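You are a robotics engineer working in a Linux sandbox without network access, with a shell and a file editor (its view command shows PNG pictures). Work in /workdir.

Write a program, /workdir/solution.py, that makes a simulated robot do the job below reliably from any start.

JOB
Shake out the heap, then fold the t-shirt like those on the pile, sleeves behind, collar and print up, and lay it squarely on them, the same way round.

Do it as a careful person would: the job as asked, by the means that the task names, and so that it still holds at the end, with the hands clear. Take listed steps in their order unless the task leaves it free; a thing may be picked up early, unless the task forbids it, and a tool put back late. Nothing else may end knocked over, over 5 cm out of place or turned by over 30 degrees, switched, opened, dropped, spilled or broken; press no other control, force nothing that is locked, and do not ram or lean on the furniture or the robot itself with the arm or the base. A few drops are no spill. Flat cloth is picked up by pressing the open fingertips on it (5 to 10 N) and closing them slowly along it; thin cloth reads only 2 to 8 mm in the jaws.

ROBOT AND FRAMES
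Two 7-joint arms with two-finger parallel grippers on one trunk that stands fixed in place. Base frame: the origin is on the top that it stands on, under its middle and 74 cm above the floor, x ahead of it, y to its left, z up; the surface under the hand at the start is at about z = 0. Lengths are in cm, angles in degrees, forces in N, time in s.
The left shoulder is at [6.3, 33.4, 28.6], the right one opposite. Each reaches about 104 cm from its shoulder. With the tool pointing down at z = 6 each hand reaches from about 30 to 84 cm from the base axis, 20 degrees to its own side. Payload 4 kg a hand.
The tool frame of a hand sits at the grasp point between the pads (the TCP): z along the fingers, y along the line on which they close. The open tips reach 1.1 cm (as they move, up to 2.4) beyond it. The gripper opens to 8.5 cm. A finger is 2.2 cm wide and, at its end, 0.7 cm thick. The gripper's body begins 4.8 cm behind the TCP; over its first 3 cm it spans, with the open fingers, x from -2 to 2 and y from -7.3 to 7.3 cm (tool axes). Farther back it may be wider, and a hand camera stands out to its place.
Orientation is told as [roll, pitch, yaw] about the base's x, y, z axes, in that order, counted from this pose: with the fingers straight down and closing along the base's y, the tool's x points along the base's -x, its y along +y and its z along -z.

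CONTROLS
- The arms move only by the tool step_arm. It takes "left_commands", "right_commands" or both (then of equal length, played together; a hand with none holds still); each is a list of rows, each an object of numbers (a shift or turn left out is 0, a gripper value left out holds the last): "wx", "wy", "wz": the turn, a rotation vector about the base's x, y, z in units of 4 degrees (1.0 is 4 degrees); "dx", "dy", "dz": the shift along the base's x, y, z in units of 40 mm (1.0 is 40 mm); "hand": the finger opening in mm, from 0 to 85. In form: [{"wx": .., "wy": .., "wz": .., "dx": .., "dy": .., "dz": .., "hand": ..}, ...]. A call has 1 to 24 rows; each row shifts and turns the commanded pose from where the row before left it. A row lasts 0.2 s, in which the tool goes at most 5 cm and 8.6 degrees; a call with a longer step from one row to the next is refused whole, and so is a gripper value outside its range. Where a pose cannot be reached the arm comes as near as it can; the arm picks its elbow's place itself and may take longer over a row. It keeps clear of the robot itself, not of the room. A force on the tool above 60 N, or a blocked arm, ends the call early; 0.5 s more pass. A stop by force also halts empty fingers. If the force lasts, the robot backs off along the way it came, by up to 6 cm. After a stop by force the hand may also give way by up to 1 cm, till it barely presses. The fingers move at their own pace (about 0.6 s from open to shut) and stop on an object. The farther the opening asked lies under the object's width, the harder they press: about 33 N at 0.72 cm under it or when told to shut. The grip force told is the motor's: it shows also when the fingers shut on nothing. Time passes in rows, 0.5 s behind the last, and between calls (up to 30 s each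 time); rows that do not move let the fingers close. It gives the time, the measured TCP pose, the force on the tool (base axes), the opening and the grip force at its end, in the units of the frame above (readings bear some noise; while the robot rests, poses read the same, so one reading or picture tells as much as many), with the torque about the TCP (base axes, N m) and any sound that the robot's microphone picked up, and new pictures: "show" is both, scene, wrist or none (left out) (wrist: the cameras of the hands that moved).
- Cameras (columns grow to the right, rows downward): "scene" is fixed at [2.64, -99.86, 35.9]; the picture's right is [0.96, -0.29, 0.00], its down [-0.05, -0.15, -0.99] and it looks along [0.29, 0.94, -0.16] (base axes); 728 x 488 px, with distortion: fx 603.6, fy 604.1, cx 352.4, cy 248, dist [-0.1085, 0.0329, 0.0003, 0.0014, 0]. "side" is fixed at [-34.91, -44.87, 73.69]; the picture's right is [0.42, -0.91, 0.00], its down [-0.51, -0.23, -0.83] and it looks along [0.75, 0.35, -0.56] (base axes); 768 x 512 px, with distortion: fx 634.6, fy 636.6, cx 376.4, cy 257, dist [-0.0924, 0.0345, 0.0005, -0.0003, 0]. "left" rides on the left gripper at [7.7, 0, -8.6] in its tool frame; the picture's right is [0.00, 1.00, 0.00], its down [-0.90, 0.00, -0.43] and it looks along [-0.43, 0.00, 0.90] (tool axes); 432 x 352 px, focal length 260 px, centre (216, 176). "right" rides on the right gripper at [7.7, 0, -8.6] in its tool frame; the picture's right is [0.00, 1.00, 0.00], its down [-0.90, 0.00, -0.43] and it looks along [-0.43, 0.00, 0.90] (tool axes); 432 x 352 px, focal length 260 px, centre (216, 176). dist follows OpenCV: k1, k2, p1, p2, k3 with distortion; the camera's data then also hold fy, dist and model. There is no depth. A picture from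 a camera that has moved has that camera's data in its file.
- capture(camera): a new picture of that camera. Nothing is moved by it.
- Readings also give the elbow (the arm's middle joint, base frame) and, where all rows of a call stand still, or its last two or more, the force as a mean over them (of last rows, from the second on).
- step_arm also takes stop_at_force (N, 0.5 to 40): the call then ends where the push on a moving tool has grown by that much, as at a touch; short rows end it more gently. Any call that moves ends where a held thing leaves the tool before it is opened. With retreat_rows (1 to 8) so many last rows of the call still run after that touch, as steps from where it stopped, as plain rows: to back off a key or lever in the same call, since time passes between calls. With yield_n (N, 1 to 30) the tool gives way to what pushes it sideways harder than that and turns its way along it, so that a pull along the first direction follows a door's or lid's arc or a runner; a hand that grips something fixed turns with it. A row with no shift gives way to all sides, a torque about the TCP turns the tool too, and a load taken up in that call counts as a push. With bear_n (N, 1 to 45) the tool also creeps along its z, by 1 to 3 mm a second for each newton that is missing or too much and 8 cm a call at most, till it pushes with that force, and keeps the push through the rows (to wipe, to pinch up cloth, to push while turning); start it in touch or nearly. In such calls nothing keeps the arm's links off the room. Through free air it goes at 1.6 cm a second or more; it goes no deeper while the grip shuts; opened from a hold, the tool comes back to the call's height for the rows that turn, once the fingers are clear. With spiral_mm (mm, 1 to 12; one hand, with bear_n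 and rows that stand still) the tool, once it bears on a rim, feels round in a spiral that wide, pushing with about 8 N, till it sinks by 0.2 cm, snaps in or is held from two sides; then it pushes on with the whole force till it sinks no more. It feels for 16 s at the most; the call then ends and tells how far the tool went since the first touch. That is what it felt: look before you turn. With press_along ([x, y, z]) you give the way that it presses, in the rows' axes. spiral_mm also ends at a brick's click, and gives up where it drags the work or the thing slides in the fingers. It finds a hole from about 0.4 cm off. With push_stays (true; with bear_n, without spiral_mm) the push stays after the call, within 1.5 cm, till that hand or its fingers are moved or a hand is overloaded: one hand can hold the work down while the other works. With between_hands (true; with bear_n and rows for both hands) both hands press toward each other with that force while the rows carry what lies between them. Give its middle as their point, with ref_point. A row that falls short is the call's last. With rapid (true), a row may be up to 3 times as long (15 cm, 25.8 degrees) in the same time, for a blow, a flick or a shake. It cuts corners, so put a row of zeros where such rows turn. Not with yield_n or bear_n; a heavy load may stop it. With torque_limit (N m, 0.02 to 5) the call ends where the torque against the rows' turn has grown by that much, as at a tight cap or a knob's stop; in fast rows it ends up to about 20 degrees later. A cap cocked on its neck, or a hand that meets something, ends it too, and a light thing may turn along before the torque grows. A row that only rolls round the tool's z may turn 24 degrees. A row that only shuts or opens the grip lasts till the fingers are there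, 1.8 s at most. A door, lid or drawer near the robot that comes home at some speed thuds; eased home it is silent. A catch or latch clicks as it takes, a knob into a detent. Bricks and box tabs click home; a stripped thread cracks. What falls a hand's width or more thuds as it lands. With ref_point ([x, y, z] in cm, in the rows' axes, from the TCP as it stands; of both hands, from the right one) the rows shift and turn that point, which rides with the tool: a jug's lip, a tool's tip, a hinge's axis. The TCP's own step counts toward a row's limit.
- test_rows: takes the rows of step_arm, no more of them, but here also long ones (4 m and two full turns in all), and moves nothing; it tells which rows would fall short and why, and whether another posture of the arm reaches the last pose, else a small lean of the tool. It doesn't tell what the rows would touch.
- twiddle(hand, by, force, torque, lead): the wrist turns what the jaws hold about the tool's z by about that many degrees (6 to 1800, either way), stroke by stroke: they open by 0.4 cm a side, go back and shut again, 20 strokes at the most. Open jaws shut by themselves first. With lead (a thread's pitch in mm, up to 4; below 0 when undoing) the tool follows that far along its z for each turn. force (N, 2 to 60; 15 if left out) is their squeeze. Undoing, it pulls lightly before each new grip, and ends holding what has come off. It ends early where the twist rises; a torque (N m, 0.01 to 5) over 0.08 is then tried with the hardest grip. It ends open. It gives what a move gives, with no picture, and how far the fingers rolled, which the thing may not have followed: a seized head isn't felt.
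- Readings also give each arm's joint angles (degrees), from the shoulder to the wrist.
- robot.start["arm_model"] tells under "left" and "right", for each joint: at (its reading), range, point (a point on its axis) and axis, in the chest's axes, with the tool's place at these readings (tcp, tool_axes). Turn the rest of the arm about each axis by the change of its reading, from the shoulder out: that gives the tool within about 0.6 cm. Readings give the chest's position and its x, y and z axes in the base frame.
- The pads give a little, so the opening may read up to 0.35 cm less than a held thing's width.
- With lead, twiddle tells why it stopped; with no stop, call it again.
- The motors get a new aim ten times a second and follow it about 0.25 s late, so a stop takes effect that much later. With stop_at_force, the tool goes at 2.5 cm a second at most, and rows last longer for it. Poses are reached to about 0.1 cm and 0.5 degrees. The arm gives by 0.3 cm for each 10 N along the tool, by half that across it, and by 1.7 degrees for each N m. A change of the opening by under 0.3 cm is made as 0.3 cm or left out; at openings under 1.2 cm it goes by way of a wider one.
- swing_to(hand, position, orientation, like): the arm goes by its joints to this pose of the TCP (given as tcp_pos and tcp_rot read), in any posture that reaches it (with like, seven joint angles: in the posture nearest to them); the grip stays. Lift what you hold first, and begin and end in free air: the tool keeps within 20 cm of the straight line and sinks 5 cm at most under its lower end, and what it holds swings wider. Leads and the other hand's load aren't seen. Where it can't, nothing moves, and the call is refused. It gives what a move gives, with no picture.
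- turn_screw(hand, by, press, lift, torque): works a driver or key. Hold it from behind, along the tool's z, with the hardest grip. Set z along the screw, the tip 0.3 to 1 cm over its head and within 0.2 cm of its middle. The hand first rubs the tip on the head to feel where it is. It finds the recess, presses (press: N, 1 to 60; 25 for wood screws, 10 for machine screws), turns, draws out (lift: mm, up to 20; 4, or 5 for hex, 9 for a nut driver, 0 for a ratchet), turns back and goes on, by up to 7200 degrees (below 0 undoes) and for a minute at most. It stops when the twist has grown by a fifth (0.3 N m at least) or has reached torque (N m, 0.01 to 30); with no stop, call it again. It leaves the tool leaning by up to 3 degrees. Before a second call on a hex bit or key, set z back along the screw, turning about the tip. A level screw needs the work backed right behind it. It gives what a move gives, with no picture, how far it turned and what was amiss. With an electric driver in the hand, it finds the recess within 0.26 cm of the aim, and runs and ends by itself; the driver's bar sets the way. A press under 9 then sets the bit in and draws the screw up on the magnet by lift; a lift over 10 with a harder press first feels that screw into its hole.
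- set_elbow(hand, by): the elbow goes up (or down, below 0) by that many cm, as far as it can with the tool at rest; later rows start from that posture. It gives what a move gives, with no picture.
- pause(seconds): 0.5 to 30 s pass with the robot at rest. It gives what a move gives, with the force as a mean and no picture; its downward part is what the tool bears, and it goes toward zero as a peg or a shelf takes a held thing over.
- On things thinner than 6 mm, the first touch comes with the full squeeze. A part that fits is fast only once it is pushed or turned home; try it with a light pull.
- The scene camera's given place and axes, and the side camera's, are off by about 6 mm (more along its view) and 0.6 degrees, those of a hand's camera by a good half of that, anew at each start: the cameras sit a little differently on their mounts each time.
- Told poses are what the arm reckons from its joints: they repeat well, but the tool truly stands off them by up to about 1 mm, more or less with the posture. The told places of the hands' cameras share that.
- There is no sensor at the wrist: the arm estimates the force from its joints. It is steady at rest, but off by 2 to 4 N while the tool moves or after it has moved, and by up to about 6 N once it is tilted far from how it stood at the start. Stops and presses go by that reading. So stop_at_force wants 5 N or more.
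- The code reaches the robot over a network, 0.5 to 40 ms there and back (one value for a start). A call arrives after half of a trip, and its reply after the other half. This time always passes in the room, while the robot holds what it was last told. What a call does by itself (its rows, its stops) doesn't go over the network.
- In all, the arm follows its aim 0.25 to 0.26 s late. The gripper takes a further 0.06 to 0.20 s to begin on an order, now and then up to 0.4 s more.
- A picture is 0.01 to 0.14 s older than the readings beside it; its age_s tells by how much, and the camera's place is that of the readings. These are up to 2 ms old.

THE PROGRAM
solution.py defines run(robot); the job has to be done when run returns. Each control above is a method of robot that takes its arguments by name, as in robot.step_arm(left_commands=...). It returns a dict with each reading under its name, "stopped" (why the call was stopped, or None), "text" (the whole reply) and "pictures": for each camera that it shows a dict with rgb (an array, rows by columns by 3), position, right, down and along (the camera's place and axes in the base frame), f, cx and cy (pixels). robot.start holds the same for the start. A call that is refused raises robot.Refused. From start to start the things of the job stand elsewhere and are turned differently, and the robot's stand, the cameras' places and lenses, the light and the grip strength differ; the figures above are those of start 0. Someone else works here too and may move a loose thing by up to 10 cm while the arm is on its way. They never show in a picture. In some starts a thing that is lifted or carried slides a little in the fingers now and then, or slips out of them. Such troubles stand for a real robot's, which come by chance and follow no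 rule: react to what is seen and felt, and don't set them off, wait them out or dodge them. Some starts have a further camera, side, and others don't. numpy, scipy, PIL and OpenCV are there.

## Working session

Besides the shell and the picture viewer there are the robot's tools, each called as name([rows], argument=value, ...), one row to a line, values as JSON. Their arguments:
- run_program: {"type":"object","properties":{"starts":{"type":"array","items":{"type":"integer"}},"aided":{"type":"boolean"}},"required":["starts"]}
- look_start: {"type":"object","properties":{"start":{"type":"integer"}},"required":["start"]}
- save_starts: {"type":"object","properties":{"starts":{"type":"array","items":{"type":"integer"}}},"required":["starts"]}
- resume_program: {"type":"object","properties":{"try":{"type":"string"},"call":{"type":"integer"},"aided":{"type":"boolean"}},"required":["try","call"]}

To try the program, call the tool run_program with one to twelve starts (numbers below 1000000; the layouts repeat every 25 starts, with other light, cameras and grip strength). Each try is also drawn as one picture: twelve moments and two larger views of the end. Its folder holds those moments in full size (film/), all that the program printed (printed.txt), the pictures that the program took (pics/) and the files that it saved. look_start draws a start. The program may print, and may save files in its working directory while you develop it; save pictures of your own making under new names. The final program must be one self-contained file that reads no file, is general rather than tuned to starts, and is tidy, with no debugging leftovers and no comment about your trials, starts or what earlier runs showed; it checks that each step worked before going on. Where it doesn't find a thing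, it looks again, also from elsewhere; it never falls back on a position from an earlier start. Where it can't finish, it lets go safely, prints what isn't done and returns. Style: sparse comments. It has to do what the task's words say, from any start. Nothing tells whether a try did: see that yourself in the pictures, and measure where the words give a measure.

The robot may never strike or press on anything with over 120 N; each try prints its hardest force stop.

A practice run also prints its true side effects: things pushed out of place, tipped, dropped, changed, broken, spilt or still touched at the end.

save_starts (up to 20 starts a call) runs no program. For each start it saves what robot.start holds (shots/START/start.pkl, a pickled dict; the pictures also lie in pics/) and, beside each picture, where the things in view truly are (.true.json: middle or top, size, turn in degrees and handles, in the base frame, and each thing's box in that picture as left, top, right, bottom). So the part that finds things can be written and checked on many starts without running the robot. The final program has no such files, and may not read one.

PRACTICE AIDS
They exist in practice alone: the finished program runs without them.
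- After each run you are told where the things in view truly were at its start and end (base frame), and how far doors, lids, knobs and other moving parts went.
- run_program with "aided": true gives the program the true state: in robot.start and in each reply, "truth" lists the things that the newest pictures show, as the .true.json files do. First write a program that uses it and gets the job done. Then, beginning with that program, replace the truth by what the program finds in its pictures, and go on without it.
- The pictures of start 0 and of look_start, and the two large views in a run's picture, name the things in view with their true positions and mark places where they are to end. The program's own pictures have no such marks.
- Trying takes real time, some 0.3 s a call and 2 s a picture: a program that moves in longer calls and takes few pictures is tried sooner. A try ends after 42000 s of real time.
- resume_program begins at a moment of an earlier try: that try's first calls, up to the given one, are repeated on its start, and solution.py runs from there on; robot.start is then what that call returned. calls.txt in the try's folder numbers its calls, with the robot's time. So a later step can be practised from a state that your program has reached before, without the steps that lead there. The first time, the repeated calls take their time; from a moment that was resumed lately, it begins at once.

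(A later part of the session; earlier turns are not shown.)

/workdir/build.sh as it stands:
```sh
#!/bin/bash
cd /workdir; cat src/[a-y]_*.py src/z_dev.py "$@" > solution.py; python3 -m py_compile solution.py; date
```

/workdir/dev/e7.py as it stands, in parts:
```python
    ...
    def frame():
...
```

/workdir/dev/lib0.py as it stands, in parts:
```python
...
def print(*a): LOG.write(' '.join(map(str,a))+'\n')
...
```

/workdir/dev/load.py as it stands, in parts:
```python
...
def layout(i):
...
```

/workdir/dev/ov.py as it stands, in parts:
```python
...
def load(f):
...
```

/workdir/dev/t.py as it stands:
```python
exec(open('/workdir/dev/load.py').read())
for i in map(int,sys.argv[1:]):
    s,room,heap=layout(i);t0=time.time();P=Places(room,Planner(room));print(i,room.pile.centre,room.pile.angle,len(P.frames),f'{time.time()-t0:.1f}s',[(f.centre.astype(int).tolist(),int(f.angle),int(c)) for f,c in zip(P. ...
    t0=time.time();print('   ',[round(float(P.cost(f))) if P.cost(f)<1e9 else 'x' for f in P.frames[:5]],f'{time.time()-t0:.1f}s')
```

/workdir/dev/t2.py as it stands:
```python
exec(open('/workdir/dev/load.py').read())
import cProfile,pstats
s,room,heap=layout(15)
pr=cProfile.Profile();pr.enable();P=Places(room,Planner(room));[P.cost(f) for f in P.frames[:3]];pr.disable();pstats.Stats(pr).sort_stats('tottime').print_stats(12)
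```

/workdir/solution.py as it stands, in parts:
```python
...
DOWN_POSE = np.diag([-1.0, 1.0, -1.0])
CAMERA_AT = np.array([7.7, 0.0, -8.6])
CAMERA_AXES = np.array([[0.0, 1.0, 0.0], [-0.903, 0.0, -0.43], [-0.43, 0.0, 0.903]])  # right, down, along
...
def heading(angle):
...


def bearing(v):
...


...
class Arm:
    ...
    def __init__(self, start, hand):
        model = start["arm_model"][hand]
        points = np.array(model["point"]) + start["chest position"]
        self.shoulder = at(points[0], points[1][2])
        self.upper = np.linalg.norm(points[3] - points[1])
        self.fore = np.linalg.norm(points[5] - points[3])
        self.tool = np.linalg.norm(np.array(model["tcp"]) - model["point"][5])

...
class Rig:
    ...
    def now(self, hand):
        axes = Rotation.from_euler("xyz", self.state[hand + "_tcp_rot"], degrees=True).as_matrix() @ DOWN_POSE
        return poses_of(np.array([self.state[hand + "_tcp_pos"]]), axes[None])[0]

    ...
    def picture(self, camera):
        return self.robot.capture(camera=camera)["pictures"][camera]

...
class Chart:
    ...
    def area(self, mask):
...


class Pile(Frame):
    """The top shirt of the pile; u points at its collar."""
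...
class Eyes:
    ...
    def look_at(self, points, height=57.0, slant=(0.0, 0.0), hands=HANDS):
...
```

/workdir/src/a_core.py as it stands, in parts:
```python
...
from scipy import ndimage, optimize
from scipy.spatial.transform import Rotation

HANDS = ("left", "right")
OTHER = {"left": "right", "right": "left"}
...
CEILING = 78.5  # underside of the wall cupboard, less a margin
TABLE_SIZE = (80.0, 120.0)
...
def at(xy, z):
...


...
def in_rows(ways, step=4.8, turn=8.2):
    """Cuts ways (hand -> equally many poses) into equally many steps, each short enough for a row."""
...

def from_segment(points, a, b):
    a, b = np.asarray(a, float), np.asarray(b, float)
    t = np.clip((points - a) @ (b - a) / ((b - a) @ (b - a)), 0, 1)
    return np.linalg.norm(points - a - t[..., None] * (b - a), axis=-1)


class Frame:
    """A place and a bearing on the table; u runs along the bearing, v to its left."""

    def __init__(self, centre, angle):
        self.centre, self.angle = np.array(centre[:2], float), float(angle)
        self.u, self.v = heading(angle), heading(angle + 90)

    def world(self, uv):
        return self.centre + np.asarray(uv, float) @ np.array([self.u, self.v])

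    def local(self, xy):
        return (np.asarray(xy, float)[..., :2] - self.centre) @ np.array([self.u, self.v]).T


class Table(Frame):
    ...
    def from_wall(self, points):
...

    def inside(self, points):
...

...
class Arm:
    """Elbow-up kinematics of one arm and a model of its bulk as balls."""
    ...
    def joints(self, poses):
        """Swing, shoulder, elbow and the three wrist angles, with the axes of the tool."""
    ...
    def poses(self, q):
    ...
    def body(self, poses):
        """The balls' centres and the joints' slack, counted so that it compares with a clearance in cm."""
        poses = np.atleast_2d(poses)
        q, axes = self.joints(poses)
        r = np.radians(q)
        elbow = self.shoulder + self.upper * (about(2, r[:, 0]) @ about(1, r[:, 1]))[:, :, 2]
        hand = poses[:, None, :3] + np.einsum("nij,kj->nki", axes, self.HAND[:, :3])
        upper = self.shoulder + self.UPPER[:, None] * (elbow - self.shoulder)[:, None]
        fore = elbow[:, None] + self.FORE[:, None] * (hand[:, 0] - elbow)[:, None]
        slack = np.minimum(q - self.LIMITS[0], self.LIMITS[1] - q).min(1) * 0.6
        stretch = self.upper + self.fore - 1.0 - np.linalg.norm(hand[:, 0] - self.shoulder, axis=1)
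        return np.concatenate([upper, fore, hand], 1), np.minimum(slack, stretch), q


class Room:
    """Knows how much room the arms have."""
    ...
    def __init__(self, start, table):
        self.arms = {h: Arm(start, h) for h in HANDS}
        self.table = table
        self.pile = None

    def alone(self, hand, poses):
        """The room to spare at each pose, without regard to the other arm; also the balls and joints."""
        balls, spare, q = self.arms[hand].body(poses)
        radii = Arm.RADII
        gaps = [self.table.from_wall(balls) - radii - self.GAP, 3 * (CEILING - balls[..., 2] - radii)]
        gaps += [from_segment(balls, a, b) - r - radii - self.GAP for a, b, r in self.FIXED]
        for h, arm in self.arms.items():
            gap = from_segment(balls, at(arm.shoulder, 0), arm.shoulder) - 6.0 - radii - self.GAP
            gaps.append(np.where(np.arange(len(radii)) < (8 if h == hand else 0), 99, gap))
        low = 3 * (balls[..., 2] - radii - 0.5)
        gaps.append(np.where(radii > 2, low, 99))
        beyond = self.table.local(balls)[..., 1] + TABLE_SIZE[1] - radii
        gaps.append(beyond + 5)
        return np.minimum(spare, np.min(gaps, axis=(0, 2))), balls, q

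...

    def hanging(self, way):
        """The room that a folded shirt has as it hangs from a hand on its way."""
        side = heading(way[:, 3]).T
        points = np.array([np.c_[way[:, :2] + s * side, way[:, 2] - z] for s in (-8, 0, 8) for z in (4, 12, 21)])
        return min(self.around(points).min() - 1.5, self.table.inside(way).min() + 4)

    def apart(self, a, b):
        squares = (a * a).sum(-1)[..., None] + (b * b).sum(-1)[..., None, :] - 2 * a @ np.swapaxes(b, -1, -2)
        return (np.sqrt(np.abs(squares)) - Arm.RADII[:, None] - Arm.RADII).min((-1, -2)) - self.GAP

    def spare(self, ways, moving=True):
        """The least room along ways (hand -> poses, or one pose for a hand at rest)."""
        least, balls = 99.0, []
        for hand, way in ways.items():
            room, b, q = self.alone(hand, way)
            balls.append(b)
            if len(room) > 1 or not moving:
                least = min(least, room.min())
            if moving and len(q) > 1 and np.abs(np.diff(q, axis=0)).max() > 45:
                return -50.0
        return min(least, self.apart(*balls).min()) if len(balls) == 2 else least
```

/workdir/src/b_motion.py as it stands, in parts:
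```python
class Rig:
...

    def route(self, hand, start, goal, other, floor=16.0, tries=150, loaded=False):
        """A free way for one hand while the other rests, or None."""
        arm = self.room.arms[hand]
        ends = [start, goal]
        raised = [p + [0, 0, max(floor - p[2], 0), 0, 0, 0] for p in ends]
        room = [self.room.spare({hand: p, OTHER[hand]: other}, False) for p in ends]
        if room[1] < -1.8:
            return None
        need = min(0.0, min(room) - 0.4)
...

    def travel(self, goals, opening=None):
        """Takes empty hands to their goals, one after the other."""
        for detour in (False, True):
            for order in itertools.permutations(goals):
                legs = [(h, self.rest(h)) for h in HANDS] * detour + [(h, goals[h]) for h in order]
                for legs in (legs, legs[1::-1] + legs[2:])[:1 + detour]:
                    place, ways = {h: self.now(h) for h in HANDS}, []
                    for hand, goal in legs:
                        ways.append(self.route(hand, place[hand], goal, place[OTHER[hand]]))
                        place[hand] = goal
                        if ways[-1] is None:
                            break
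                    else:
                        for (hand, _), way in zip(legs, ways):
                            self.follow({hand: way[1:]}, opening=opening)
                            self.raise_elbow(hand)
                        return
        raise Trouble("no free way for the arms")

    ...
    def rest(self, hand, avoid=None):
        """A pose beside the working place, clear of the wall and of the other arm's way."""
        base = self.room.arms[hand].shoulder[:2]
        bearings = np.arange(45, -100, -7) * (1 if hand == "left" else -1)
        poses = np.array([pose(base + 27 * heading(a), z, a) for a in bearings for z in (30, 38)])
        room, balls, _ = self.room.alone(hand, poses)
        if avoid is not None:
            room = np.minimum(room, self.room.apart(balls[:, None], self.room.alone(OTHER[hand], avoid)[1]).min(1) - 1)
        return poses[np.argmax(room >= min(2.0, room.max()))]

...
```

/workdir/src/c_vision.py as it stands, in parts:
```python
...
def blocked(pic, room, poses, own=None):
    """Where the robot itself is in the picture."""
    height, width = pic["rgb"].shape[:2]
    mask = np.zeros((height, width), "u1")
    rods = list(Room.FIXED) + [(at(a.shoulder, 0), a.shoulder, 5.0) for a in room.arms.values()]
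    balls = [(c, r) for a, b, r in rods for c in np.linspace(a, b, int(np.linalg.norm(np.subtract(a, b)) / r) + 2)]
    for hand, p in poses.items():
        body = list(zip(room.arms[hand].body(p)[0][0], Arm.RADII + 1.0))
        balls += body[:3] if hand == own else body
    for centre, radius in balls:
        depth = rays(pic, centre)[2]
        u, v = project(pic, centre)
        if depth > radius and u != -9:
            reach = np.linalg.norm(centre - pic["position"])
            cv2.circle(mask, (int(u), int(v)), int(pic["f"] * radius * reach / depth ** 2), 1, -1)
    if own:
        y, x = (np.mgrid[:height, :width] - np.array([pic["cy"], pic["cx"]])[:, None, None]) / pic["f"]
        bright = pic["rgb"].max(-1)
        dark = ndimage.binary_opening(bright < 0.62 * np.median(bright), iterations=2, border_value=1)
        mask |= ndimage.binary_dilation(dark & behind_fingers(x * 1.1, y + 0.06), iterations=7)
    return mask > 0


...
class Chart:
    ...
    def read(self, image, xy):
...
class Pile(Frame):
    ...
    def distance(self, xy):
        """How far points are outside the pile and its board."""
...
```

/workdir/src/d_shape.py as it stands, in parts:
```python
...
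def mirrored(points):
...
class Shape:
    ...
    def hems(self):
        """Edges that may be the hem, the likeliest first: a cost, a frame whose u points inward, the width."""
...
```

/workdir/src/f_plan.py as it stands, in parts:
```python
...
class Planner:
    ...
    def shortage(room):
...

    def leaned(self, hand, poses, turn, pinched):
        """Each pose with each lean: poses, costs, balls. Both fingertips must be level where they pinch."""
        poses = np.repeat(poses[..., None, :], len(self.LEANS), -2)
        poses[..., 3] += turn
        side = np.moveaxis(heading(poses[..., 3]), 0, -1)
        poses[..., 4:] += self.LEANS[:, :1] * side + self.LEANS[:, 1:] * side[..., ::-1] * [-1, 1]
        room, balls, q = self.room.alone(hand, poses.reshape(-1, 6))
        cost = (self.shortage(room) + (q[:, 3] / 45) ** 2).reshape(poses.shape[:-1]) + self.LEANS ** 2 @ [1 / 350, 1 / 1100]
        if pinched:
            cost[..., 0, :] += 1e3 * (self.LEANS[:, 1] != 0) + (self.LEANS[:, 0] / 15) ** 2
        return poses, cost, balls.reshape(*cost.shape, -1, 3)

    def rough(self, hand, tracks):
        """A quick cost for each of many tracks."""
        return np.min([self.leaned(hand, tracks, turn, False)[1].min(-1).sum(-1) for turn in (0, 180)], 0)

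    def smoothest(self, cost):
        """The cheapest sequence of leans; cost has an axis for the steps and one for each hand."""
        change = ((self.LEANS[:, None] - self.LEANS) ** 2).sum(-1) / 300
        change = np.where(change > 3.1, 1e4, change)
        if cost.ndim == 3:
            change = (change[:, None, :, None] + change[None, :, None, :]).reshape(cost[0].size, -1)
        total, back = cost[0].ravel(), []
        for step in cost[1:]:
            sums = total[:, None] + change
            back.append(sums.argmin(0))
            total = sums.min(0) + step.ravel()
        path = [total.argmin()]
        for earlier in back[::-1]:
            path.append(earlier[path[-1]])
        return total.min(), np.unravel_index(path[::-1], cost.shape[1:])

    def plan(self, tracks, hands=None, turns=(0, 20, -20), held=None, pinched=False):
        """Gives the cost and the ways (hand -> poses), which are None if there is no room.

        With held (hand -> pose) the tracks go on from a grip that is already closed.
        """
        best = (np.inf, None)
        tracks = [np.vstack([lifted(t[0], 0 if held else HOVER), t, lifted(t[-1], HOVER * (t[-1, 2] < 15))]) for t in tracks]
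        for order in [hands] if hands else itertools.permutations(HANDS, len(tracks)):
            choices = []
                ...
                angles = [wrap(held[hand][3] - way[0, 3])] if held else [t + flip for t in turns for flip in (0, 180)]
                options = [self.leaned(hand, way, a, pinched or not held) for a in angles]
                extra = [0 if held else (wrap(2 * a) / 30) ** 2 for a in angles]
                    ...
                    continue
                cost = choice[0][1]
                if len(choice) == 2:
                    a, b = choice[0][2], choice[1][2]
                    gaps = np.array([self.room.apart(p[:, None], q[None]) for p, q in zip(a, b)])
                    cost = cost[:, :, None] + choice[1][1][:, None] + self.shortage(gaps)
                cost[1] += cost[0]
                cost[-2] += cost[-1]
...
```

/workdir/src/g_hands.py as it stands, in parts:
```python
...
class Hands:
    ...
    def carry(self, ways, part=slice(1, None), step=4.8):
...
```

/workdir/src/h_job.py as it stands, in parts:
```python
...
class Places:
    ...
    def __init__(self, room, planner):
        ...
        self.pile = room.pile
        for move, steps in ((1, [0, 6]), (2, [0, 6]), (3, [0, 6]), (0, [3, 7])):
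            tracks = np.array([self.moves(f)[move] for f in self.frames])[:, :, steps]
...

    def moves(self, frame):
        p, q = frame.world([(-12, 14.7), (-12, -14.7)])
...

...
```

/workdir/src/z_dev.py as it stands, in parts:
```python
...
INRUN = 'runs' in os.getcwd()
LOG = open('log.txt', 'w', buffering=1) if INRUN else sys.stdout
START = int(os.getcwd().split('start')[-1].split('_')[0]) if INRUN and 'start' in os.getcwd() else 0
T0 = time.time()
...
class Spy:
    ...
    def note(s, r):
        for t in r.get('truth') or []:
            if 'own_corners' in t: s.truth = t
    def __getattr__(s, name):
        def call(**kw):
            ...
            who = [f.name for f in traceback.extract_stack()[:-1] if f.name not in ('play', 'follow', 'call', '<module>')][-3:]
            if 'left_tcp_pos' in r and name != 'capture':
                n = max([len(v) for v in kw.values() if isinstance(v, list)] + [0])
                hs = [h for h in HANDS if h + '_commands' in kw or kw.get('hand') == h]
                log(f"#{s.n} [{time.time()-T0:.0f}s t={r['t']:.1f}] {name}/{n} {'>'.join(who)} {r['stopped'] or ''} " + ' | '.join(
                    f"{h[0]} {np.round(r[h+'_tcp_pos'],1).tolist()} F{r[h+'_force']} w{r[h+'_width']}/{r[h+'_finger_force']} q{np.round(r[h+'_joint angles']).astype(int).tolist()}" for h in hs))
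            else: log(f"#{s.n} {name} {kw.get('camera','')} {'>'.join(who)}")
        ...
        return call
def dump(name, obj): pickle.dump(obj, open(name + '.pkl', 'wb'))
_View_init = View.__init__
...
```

```bash
cd /workdir; python3 - <<'E'
p='src/a_core.py';s=open(p).read()
a=s.index("def from_segment");b=s.index("class Frame")
s=s[:a]+'''def from_segments(points, rods):
    """The distance of points from the nearest of some rods (end, end, radius)."""
    flat = np.reshape(points, (-1, 3)).T.astype("f4")
    a, b, radius = (np.array(c, "f4") for c in zip(*rods))
    length = np.linalg.norm(b - a, axis=1)[:, None]
    way = (b - a) / length
    t = way @ flat - (way * a).sum(1)[:, None]
    squares = (flat * flat).sum(0) - 2 * a @ flat + (a * a).sum(1)[:, None] - t * t + (t - np.clip(t, 0, length)) ** 2
    return (np.sqrt(np.abs(squares)) - radius[:, None]).min(0).reshape(np.shape(points)[:-1])


'''+s[b:]
a=s.index("        radii = Arm.RADII\n        gaps");b=s.index("    def hanging")
s=s[:a]+'''        radii, z, uv = Arm.RADII, balls[..., 2], self.table.local(balls.reshape(-1, 3)).reshape(len(balls), -1, 2)
        gaps = np.minimum(-uv[..., 0], from_segments(balls, self.FIXED + [self.bases[OTHER[hand]]]))
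        gaps[:, 8:] = np.minimum(gaps[:, 8:], from_segments(balls[:, 8:], [self.bases[hand]]))
        gaps = np.minimum(gaps - self.GAP, uv[..., 1] + TABLE_SIZE[1] + 5) - radii
        gaps = np.minimum(gaps, 3 * np.minimum(CEILING - radii - z, z - np.where(radii > 2, radii + 0.5, -99)))
        return np.minimum(spare, gaps.min(1)), balls, q

    def around(self, points):
        """How far points are from the wall, the mast and the arms' bases."""
        return np.minimum(self.table.from_wall(points), from_segments(points, self.FIXED + list(self.bases.values())))

'''+s[b:]
s=s.replace('''        self.table = table
        self.pile = None
''','''        self.bases = {h: (at(arm.shoulder, 0), arm.shoulder, 6.0) for h, arm in self.arms.items()}
        self.table, self.pile = table, None
''')
s=s.replace('''        hand = poses[:, None, :3] + np.einsum("nij,kj->nki", axes, self.HAND[:, :3])''','''        hand = poses[:, None, :3] + np.swapaxes(axes @ self.HAND[:, :3].T, 1, 2)''')
s=s.replace('''    def apart(self, a, b):
        squares = (a * a).sum(-1)[..., None] + (b * b).sum(-1)[..., None, :] - 2 * a @ np.swapaxes(b, -1, -2)
        return (np.sqrt(np.abs(squares)) - Arm.RADII[:, None] - Arm.RADII).min((-1, -2)) - self.GAP
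''','''    def apart(self, a, b):
        """The room between each set of balls of one arm and each of the other."""
        gaps = distance.cdist(np.swapaxes(a, 0, 1).reshape(-1, 3), np.swapaxes(b, 0, 1).reshape(-1, 3))
        gaps = (gaps.reshape(len(Arm.RADII), -1) - Arm.RADII[:, None]).min(0).reshape(len(a), -1, len(b))
        return (gaps - Arm.RADII[:, None]).min(1) - self.GAP
''')
s=s.replace("        return min(least, self.apart(*balls).min()) if len(balls) == 2 else least","""        if len(balls) == 2:
            gaps = self.apart(*balls)
            least = min(least, (gaps if 1 in gaps.shape else gaps.diagonal()).min())
        return least""")
s=s.replace("from scipy.spatial.transform","from scipy.spatial import distance\nfrom scipy.spatial.transform")
open(p,'w').write(s)
p='src/b_motion.py';s=open(p).read()
s=s.replace("self.room.apart(balls[:, None], self.room","self.room.apart(balls, self.room")
open(p,'w').write(s)
p='src/c_vision.py';s=open(p).read()
s=s.replace("rods = list(Room.FIXED) + [(at(a.shoulder, 0), a.shoulder, 5.0) for a in room.arms.values()]","rods = Room.FIXED + list(room.bases.values())")
open(p,'w').write(s)
p='src/f_plan.py';s=open(p).read()
a=s.index("        change = ((self.LEANS");b=s.index("    def plan(self")
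s=s[:a]+'''        change = ((self.LEANS[:, None] - self.LEANS) ** 2).sum(-1) / 300
        change = np.where(change > 3.1, 1e4, change)
        totals = [cost[0]]
        for step in cost[1:]:
            total = totals[-1]
            for _ in range(total.ndim):
                total = (np.moveaxis(total, 0, -1)[..., None] + change).min(-2)
            totals.append(total + step)
        path, extra = [], 0
        for total in totals[::-1]:
            path.append(np.unravel_index((total + extra).argmin(), total.shape))
            extra = sum(np.ix_(*change[list(path[-1])]))
        return totals[-1].min(), np.transpose(path[::-1])

'''+s[b:]
s=s.replace('''                    a, b = choice[0][2], choice[1][2]
                    gaps = np.array([self.room.apart(p[:, None], q[None]) for p, q in zip(a, b)])
                    cost = cost[:, :, None] + choice[1][1][:, None] + self.shortage(gaps)
''','''                    (_, first, a), (_, second, b) = choice
                    cost = first[:, :, None] + second[:, None]
                    for k, (i, j) in enumerate(zip(first < 300, second < 300)):
                        if i.any() and j.any():
                            cost[k][np.ix_(i, j)] += self.shortage(self.room.apart(a[k, i], b[k, j]))
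''').replace("cost = choice[0][1]\n","cost = choice[0][1].copy()\n")
s=s.replace('''    def rough(self, hand, tracks):
        """A quick cost for each of many tracks."""
        return np.min([self.leaned(hand, tracks, turn, False)[1].min(-1).sum(-1) for turn in (0, 180)], 0)
''','''    def rough(self, tracks):
        """A quick cost for each of many pairs of tracks."""
        cost = [np.min([self.leaned(h, tracks, turn, False, self.LEANS[::4])[1].min(-1).sum(-1) for turn in (0, 180)], 0)
                for h in HANDS]
        return (cost[0] + cost[1][:, ::-1]).min(1)
''')
s=s.replace("def leaned(self, hand, poses, turn, pinched):","def leaned(self, hand, poses, turn, pinched, leans=LEANS):")
a=s.index("        poses = np.repeat");b=s.index("    def rough")
s=s[:a]+s[a:b].replace("self.LEANS","leans")+s[b:]
s=s.replace("self.LEANS[::4]","self.LEANS[3::7]")
open(p,'w').write(s)
p='src/h_job.py';s=open(p).read()
a=s.index("        for move, steps in");b=s.index("    def moves(self")
s=s[:a]+'''        tracks = [self.moves(Frame((0, 0), 0))[move] for move in (1, 2, 3)]
        for pair in np.array(tracks)[:, :, [0, -1]]:
            self.costs += planner.rough(np.array([f.carry(pair) for f in self.frames]))
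            keep = np.argsort(self.costs)[:max(60, (self.costs < 150).sum())]
            self.frames, self.costs = [self.frames[i] for i in keep], self.costs[keep]

'''+s[b:]
open(p,'w').write(s)
p='src/a_core.py';s=open(p).read()
s=s.replace('''    def local(self, xy):''','''    def carry(self, poses):
        """Hand poses that are given in this frame, in the base frame."""
        leans = self.world(poses[..., 4:]) - self.centre
        return np.concatenate([self.world(poses[..., :2]), poses[..., 2:4] + [0, self.angle], leans], -1)

    def local(self, xy):''')
open(p,'w').write(s)
E
python3 dev/t2.py | cut -c1-140 | tail -15;python3 dev/t.py 0 1 2 15
```

```text
   ncalls  tottime  percall  cumtime  percall filename:lineno(function)
     1350    0.781    0.001    0.781    0.001 {built-in method scipy.spatial._distance_pybind.cdist_euclidean}
    15293    0.281    0.000    0.281    0.000 {method 'reduce' of 'numpy.ufunc' objects}
      831    0.129    0.000    0.270    0.000 /workdir/src/a_core.py:97(from_segments)
     1350    0.122    0.000    1.032    0.001 /workdir/src/a_core.py:228(apart)
      415    0.105    0.000    0.281    0.001 /workdir/src/a_core.py:182(body)
      141    0.083    0.001    0.143    0.001 /workdir/src/f_plan.py:67(smoothest)
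      418    0.064    0.000    0.065    0.000 /workdir/src/a_core.py:123(local)
      415    0.058    0.000    0.143    0.000 /workdir/src/a_core.py:158(joints)
      415    0.048    0.000    0.637    0.002 /workdir/src/a_core.py:208(alone)
       12    0.045    0.004    1.712    0.143 /workdir/src/f_plan.py:83(plan)
    10230    0.044    0.000    0.049    0.000 /workdir/src/a_core.py:31(heading)
      415    0.037    0.000    0.054    0.000 /workdir/src/a_core.py:67(tool_axes)


0 [ 15.7 -56.9] 11.0 938 1.6s [([46, -3], 90, 2), ([46, 3], 270, 2), ([37, 3], 90, 2), ([37, -3], 270, 2), ([37, 0], 90, 2)]
    [93, 93, 91, 85, 94] 2.6s
1 [ 28.1 -40.4] 39.0 60 0.2s [([25, 0], 285, 15), ([28, 3], 300, 20), ([40, -6], 135, 21), ([37, -3], 135, 23), ([28, 0], 285, 24)]
    ['x', 176, 112, 162, 172] 2.5s
2 [-23.7 -11.9] -19.72149301993671 208 0.5s [([28, 6], 105, 7), ([34, 12], 120, 8), ([37, 12], 210, 8), ([37, 9], 210, 9), ([37, 9], 225, 9)]
    [127, 72, 80, 117, 92] 2.2s
15 [ 38.8 -49.6] 48.0 145 0.4s [([28, -6], 255, 7), ([28, -6], 270, 10), ([37, -12], 165, 10), ([28, -3], 285, 11), ([31, -3], 90, 11)]
    [111, 127, 'x', 'x', 'x'] 2.9s
```

```bash
cd /workdir; cat >> src/z_dev.py <<'E'
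def _wrap(cls, name, after):
    f = getattr(cls, name)
    def g(self, *a, **k):
        r = f(self, *a, **k); after(self, r, *a); return r
    g.__name__ = name; setattr(cls, name, g)
LOOKS = []
def _looked(job, s):
    t = job.rig.robot.truth; n = len(LOOKS); LOOKS.append(1)
    log('LOOK', n, f'area {s.area:.0f} sun {s.chart.area(s.sun):.0f} at', s.centre, 'views', len(s.chart.views), 'hems', [round(float(h[0]), 1) for h in s.hems()[:2]], 'open', t.get('lies_open'), 'top', t.get('top_z'))
    if INRUN: dump(f'look_{n}', (s.chart.views[0].id, t, s.centre)); dump(f'shape_{n}', (s.outline, [v.id for v in s.chart.views], len(job.history)))
def _sp(job, s, *a):
    if s: log('SPREAD', sorted(s.folded), s.frame.centre, round(s.frame.angle), f'misfit {s.misfit:.2f} missing {s.missing:.1f} beyond {s.beyond:.1f} hem {s.hem.min():.1f}..{s.hem.max():.1f} sides', [np.percentile(v, [0, 50, 100]).round(1).tolist() for v in s.sides.values()])
def _ap(hands, r, ways, *a):
    log('MOVE', JOB[0].history[-1], {h[0]: (w[0, :4].round(1).tolist(), w[-1, :3].round(1).tolist()) for h, w in ways.items()})
    if INRUN: dump(f'move_{len(LOOKS)-1}', (JOB[0].history[-1], ways))
JOB = []
_wrap(Job, 'find_shirt', _looked); _wrap(Job, 'spread', _sp); _wrap(Hands, 'approach', _ap)
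_wrap(Job, '__init__', lambda j, r, *a: (JOB.append(j), log('TABLE', j.room.table.centre, j.room.table.angle)))
_wrap(Job, 'find_pile', lambda j, r: (log('PILE', j.room.pile.centre, np.array([j.room.pile.angle, j.room.pile.length, j.room.pile.width, j.room.pile.top])), INRUN and dump('pile', vars(j.room.pile))))
_wrap(Places, 'best', lambda p, r, *a: log('FRAME', r and (r[0].centre, r[0].angle, round(p.cost(r[0])))))
_step = Job.step
def _logged_step(job):
    try: return _step(job)
    except (Trouble, job.rig.robot.Refused) as e:
        log('TROUBLE', e, '<', '<'.join(f.name for f in traceback.extract_tb(e.__traceback__)[:1:-1] if f.name != 'g')); raise
Job.step = _logged_step
_run = run
def run(robot):
    robot = Spy(robot)
    try: _run(robot)
    except Exception: log('CRASH', traceback.format_exc()); raise
    log('HISTORY', JOB[0].history)
    after(JOB[0])
def after(job):
    pile = job.room.pile
    for k, sl in enumerate([(0, 0), .55 * pile.v, .55 * pile.u]):
        try: v = job.eyes.look_at(at(pile.centre, 5), 45 - 5 * (k > 0), sl)
        except Trouble: continue
        log('END', v.id, job.rig.robot.truth)
        if INRUN: dump(f'look_e{k}', (v.id, job.rig.robot.truth, pile.centre))
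E
cat > dev/fake.py <<'E'
# dry run without the simulator: python3 dev/fake.py START [v]
import sys,pickle,json,glob,numpy as np
N=int(sys.argv[1]);src=open('/workdir/solution.py').read().replace("if INRUN and 'start' in os.getcwd() else 0",f"if 0 else {N}").replace("def dump(name, obj): pickle","def dump(name, obj): return\ndef dump2(name, obj): pickle")
exec(compile(src,'solution.py','exec'))
if len(sys.argv)<3:
    _log=log
    def log(*a):
        if not str(a[0]).startswith('#'): _log(*a)
def disc(c,r): return np.array(c)+r*heading(np.arange(0,360,15)).T
class Fake:
    class Refused(Exception): pass
    def __init__(s):
        s.start=pickle.load(open(f'/workdir/shots/{N%25}/start.pkl','rb'));s.s=dict(s.start);s.s['stopped']=None;s.n=0
        T=[t for f in glob.glob(f'/workdir/shots/{N%25}/pics/*.true.json') for t in json.load(open(f))['things'] if 'own_corners' in t][0]
        c=np.array(T['own_corners'])[2:,:2];s.F=Frame(c.mean(0),bearing(c[0]-c[1])+90);s.poly=[(0,12.3),(6,7),(9.5,0),(8,-9),(0,-12.3),(-6,-6),(-8,2),(-5,9)]
        f=f'/workdir/runs/010_start{N%25}/layout.pkl';s.pile=Pile(*pickle.load(open(f,'rb'))[2]) if os.path.exists(f) else Pile((-20,-15),-45,21,18,4);s.folded=set();s.seam=False;s.stacked=False
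    def step_arm(s,**kw):
        for h in HANDS:
            rows=kw.get(h+'_commands',[]);assert len(rows)<=24
            for r in rows:
                d=np.array([r.get(k,0) for k in('dx','dy','dz')])*4;w=np.array([r.get(k,0) for k in('wx','wy','wz')])*4
                assert kw.get('rapid') or (np.linalg.norm(d)<=5 and np.linalg.norm(w)<=8.6),(d,w)
                s.s[h+'_tcp_pos']=list(s.s[h+'_tcp_pos']+d);s.s[h+'_tcp_rot']=list((Rotation.from_rotvec(w,degrees=True)*Rotation.from_euler('xyz',s.s[h+'_tcp_rot'],degrees=True)).as_euler('xyz',degrees=True))
                if 'hand' in r: s.s[h+'_width']=max(r['hand']/10,.3);s.s[h+'_finger_force']=30*(r['hand']==0)
        return dict(s.s)
    def pause(s,**k): return dict(s.s)
    set_elbow=swing_to=pause
    def capture(s,camera):
        if camera not in HANDS: return {'pictures':s.start['pictures']}
        R=Rotation.from_euler('xyz',s.s[camera+'_tcp_rot'],degrees=True).as_matrix()@DOWN_POSE
        p=dict(position=s.s[camera+'_tcp_pos']+R@CAMERA_AT,right=R@CAMERA_AXES[0],down=R@CAMERA_AXES[1],along=R@CAMERA_AXES[2],f=260,cx=216,cy=176)
        im=np.full((352,432,3),140,'u1');y,x=np.mgrid[:352,:432];d=((x-216)/260)[...,None]*p['right']+((y-176)/260)[...,None]*p['down']+p['along']
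        def fill(F,o,z,col):
            uv=F.local(p['position']+d*((z-p['position'][2])/np.minimum(d[...,2:],-1e-3)));m=np.zeros((800,800),'u1');cv2.fillPoly(m,[(np.array(o)*10+400).astype('i4')],1)
            im[cv2.remap(m,(uv[...,0]*10+400).astype('f4'),(uv[...,1]*10+400).astype('f4'),0)>0]=col
        if not s.stacked: fill(s.F,s.poly,.4,(60,140,140))
        if s.seam: fill(s.F,mirrored([(-11.2,15.5),(-10.9,15.5)]),.4,(40,100,100))
        z=7 if s.stacked else 4;fill(s.pile,mirrored([(-10.5,8.8),(10.5,8.8)]),z,(60,140,140));fill(s.pile,disc((-4,0),3),z,(230,190,50));p['rgb']=im
        return {'pictures':{camera:p}}
FK=Fake();LAST=[0]
_wrap(Job,'expect',lambda j,r,f,*a:LAST.__setitem__(0,f))
def _rel(hands,r,ways,*a):
    j=JOB[0];m=j.history[-1];s=FK;s.seam=False
    if m=='draw': s.F=Frame(j.rig.now(list(ways)[0])[:2],s.F.angle)
    if m=='tips': s.F=LAST[0];s.poly=mirrored([(-13,16),(11,16),(17,23.5)]);s.seam=True
    if m=='hem': s.F=LAST[0];s.folded=set()
    if m.startswith('side'): s.folded.add(int(m[5:]))
    if m=='hem' or m.startswith('side'): s.poly=np.vstack([(np.array([(-21.7,9.2),(20,9.2),NECK,(19.8,0)] if k in s.folded else PATTERN[:3]+[(10,20),(14.5,18)]+PATTERN[4:])*[1,k])[::k] for k in(1,-1)])
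    if m=='half': s.poly=mirrored([(-.5,9.2),(20,9.2),NECK,(19.8,0)])
    if m=='stack': s.stacked=True
_wrap(Hands,'release',_rel);MOST_MOVES=12;after=lambda j:0
run(FK);print(N,f'{time.time()-T0:.0f}s')
E
./build.sh; python3 dev/fake.py 0 | cut -c1-200
```

```text
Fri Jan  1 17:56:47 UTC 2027
TABLE [74.9 38.3] -0.5
PILE [ 15.4 -57.3] [12.8 22.  18.5  4.5]
LOOK 0 area 294 sun 0 at [ 24.6 -12.2] views 1 hems [] open None top None
FRAME (array([40., -3.]), 210.0, 75)
MOVE tips {'r': ([29.2, -20.4, 2.7, -56.9], [36.3, -30.6, 3.5]), 'l': ([18.6, -4.1, 2.7, -56.9], [14.3, 7.6, 3.5])}
LOOK 1 area 1014 sun 0 at [37.8 -4.3] views 1 hems [0.8, 6.4] open None top None
FRAME (array([40., -3.]), 210.0, 75)
MOVE hem {'r': ([57.5, -9.7, 2.7, -59.9], [65.4, -6.0, 3.0]), 'l': ([42.9, 15.5, 2.7, -59.9], [50.1, 20.5, 3.0])}
LOOK 2 area 1415 sun 0 at [40.3 -2.8] views 2 hems [3.3, 7.1] open None top None
SPREAD [] [40. -3.] 210 misfit 0.04 missing 0.1 beyond 0.1 hem -0.0..0.1 sides [[-0.0, 0.0, 0.1], [-0.0, 0.0, 0.1]]
MOVE side 1 {'l': ([64.7, -5.9, 2.7, 209.9], [58.4, 5.0, 3.3]), 'r': ([35.6, -24.2, 2.7, 389.9], [28.6, -12.0, 3.3])}
LOOK 3 area 1105 sun 0 at [38.5  0.5] views 1 hems [7.4, 8.5] open None top None
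SPREAD [1] [39.9 -3. ] 210 misfit 0.05 missing 0.1 beyond 0.1 hem 0.1..0.2 sides [[-0.0, 0.0, 0.1], [-0.1, 0.1, 0.2]]
MOVE side -1 {'l': ([49.7, 19.8, 2.7, 390.1], [56.1, 8.9, 3.3]), 'r': ([19.4, 3.8, 2.7, 390.1], [26.5, -8.4, 3.3])}
LOOK 4 area 788 sun 0 at [40.4 -2.8] views 1 hems [] open None top None
SPREAD [-1, 1] [39.9 -3. ] 210 misfit 0.04 missing 0.1 beyond 0.1 hem 0.1..0.2 sides [[-0.1, 0.0, 0.1], [-0.1, -0.0, 0.1]]
MOVE half {'r': ([61.0, 0.8, 2.7, 320.0], [28.4, -17.6, 4.5]), 'l': ([53.8, 13.4, 2.7, 480.0], [21.5, -5.8, 4.5])}
LOOK 5 area 378 sun 0 at [31.2 -8.1] views 1 hems [] open None top None
PILE [ 15.4 -57.3] [12.4 22.1 18.5  4.5]
MOVE stack {'r': ([39.0, -3.5, 4.0, 300.5], [7.6, -59.0, 9.0])}
HISTORY ['tips', 'hem', 'side 1', 'side -1', 'half', 'stack']
0 13s
```

```bash
cd /workdir; cat > dev/fakeall.sh <<'E'
cd /workdir; mkdir -p dev/fk; (seq ${1:-0} ${2:-24}) | OPENBLAS_NUM_THREADS=1 xargs -P2 -I{} sh -c 'python3 dev/fake.py {} > dev/fk/{}.txt 2>&1'
for i in $(seq ${1:-0} ${2:-24}); do echo "$i $(grep FRAME dev/fk/$i.txt | tail -1 | sed 's/FRAME (array//') $(grep HISTORY dev/fk/$i.txt | tr -d "',[]" | sed 's/HISTORY//;s/side /s/g') $(grep TROUBLE dev/fk/$i.txt | sort | uniq -c | cut -c6-90 | tr '\n' ' ') $(tail -1 dev/fk/$i.txt | cut -c1-80)"; done
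E
bash dev/fakeall.sh
```

```text
0 ([40., -3.]), 210.0, 75)  tips hem s1 s-1 half stack  0 14s
1 ([28.,  3.]), 300.0, 183)  tips hem s1 s-1 half stack  1 17s
2 ([37., 12.]), 135.0, 79)  draw tips hem s1 s-1 half stack stack stack stack stack stack  4 TROUBLE no free way for the arms < travel<bring<approach<stack  1 TROUBLE no way to the pile < plan_stacking<stack  2 34s
3 ([40.,  6.]), 135.0, 67)  draw tips hem s1 s-1 half stack stack stack stack stack  4 TROUBLE no way to the pile < plan_stacking<stack  3 24s
4 ([31., -3.]), 255.0, 121)  tips hem s1 s-1 half half stack  1 TROUBLE no free way for the arms < travel<bring<approach<turn_over<fold_hem  4 14s
5 ([40., -3.]), 210.0, 78)  draw tips hem s1 s-1 half stack  5 15s
6 ([40., -3.]), 210.0, 73)  draw tips hem s1 s-1 half stack  6 14s
7 ([31.,  0.]), 285.0, 113)  tips hem s1 s-1 half stack  7 14s
8 ([40.,  9.]), 135.0, 70)  draw tips hem s1 s-1 half stack stack stack  2 TROUBLE no way to the pile < plan_stacking<stack  8 20s
9 ([37., 12.]), 210.0, 71)  draw tips hem s1 s-1 half stack  9 18s
10 ([37., -9.]), 150.0, 80)  tips hem s1 s-1 half stack  10 20s
11 ([40.,  3.]), 180.0, 83)  tips hem s1 s-1 half stack  11 15s
12 ([37., 12.]), 210.0, 71)  draw tips hem s1 s-1 half stack  12 15s
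13 ([28.,  3.]), 300.0, 152)  tips hem s1 s-1 half stack  13 18s
14 ([40., -3.]), 210.0, 73)  tips hem s1 s-1 half stack  14 14s
15 ([28., -6.]), 255.0, 99)  tips hem s1 s-1 half stack  15 19s
16 ([28.,  0.]), 285.0, 114)  tips hem s1 s-1 half stack  16 14s
17 ([34., -9.]), 240.0, 88)  tips hem s1 s-1 half stack  17 12s
18 ([37., 12.]), 210.0, 71)  tips hem s1 s-1 half stack  18 18s
19 ([37.,  9.]), 135.0, 72)  draw tips hem s1 s-1 half stack stack  1 TROUBLE no way to the pile < plan_stacking<stack  19 19s
20 ([37.,  3.]), 210.0, 74)  draw tips hem s1 s-1 half stack  20 42s
21 ([37.,  9.]), 120.0, 69)  draw tips hem s1 s-1 half stack  21 16s
22 ([37.,  9.]), 135.0, 73)  draw tips hem s1 s-1 half stack  22 16s
23 ([40., -3.]), 180.0, 75)  tips hem s1 s-1 half stack  23 14s
24 ([37.,  9.]), 120.0, 68)  draw tips hem s1 s-1 half stack  24 40s
```

```bash
cd /workdir; python3 - <<'E'
p='src/b_motion.py';s=open(p).read()
a=s.index("    def route(");b=s.index("    def travel(")
s=s[:a]+'''    def route(self, hand, start, goal, other, floor=16.0, loaded=False):
        """A free way for one hand while the other rests, or None. Knots in joint space are bent till it is free."""
        room, arm = self.room, self.room.arms[hand]
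        resting = room.alone(OTHER[hand], other)[1]

        def gaps(way):
            spare, balls, q = room.alone(hand, way)
            return np.minimum(np.minimum(spare, room.apart(balls, resting)[:, 0]), room.hanging(way) if loaded else 99), q

        ends = gaps(np.array([start, goal]))[0]
        if ends[1] < -1.8:
            return None
        need = min(0.0, ends.min() - 0.4)
        raised = [p + [0, 0, max(floor - p[2], 0), 0, 0, 0] for p in (start, goal)]
        for i, p in enumerate((start, goal)):
            if gaps(raised[i][None])[0][0] < need:
                raised[i] = p
        first, last = arm.joints(np.array(raised))[0]
        lowest = min(floor, raised[0][2], raised[1][2]) - 2

        def judge(vias):
            knots = np.vstack([first, vias, last])
            middle = arm.poses(np.vstack([np.linspace(a, b, 10) for a, b in zip(knots, knots[1:])]))
            way = np.vstack([start, middle, goal])
            way[:, 3] = np.unwrap(way[:, 3], period=360)
            way = in_rows({hand: way})[hand]
            gap, q = gaps(way)
            least = min(gap.min(), middle[:, 2].min() - lowest, 45 - np.abs(np.diff(q, axis=0)).max())
            return 20 * min(least - need, 0) - (np.maximum(2 - gap, 0) ** 1.5).sum() - 0.3 * len(way), least, way, vias

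        best = judge(np.linspace(first, last, 5)[1:-1])
        for attempt in range(900 if loaded else 400):
            if best[1] > (min(1.5, ends.min() - 0.1) if attempt < 80 else need):
                break
            bend = np.outer(self.random.choice([0, 0.5, 1], 3), self.random.normal(size=6) * (self.random.random(6) < 0.5))
            vias = best[3] + bend * [25, 15, 20, 10, 15, 40] * self.random.choice([0.3, 1])
            best = max(best, judge(np.clip(vias, Arm.LIMITS[0] + 2, Arm.LIMITS[1] - 2)), key=lambda c: c[0])
        return best[2] if best[1] >= need else None

'''+s[b:]
open(p,'w').write(s)
p='src/a_core.py';s=open(p).read()
s=s.replace("return min(self.around(points).min() - 1.5, self.table.inside(way).min() + 4)","return np.minimum(self.around(points).min(0) - 1.5, self.table.inside(way) + 4)")
open(p,'w').write(s)
E
./build.sh; bash dev/fakeall.sh
```

```text
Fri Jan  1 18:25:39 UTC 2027
0 ([40., -3.]), 210.0, 75)  tips hem s1 s-1 half stack  0 14s
1 ([28.,  3.]), 300.0, 183)  tips hem s1 s-1 half stack  1 17s
2 ([37., 12.]), 135.0, 79)  draw tips hem s1 s-1 half stack  2 17s
3 ([40.,  6.]), 135.0, 67)  draw tips hem s1 s-1 half stack  3 15s
4 ([31., -3.]), 255.0, 121)  tips hem s1 s-1 half stack  4 11s
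5 ([40., -3.]), 210.0, 78)  draw tips hem s1 s-1 half stack  5 15s
6 ([40., -3.]), 210.0, 73)  draw tips hem s1 s-1 half stack  6 13s
7 ([31.,  0.]), 285.0, 113)  tips hem s1 s-1 half stack  7 13s
8 ([40.,  9.]), 135.0, 70)  draw tips hem s1 s-1 half stack  8 15s
9 ([37., 12.]), 210.0, 71)  draw tips hem s1 s-1 half stack  9 17s
10 ([37., -9.]), 150.0, 80)  tips hem s1 s-1 half stack  10 19s
11 ([40.,  3.]), 180.0, 83)  tips hem s1 s-1 half stack  11 16s
12 ([37., 12.]), 210.0, 71)  draw tips hem s1 s-1 half stack  12 15s
13 ([28.,  3.]), 300.0, 152)  tips hem s1 s-1 half stack  13 17s
14 ([40., -3.]), 210.0, 73)  tips hem s1 s-1 half stack  14 13s
15 ([28., -6.]), 255.0, 99)  tips hem s1 s-1 half stack  15 16s
16 ([28.,  0.]), 285.0, 114)  tips hem s1 s-1 half stack  16 14s
17 ([34., -9.]), 240.0, 88)  tips hem s1 s-1 half stack  17 12s
18 ([37., 12.]), 210.0, 71)  tips hem s1 s-1 half stack  18 17s
19 ([37.,  9.]), 135.0, 72)  draw tips hem s1 s-1 half stack  19 15s
20 ([37.,  3.]), 210.0, 74)  draw tips hem s1 s-1 half stack  20 41s
21 ([37.,  9.]), 120.0, 69)  draw tips hem s1 s-1 half stack  21 15s
22 ([37.,  9.]), 135.0, 73)  draw tips hem s1 s-1 half stack  22 15s
23 ([40., -3.]), 180.0, 75)  tips hem s1 s-1 half stack  23 15s
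24 ([37.,  9.]), 120.0, 68)  draw tips hem s1 s-1 half stack  24 38s
```

```bash
cd /workdir; cat > dev/v1.py <<'E'
_K=[200,201,202,203,204,205,207,208,210,213,215,219]
_i=_K.index(START) if START in _K else 0
SLEEVE_GRIP=[(15.3,15.2),(14.6,16.2),(14.0,17.0)][_i%3]
EDGE_GRIP,EDGE_OPENING,EDGE_LEAN=[(1.5,60,0),(1.5,60,30),(2.2,70,0),(1.2,50,30)][_i%4]
MOST_MOVES=10
log('VARIANT',SLEEVE_GRIP,EDGE_GRIP,EDGE_OPENING,EDGE_LEAN)
E
./build.sh dev/v1.py; python3 dev/fake.py 203 | tail -3 | cut -c1-200
```

```text
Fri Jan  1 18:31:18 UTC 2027
MOVE stack {'r': ([39.5, 6.7, 4.0, 46.0], [-24.7, -9.0, 9.0])}
HISTORY ['draw', 'tips', 'hem', 'side 1', 'side -1', 'half', 'stack']
203 13s
```

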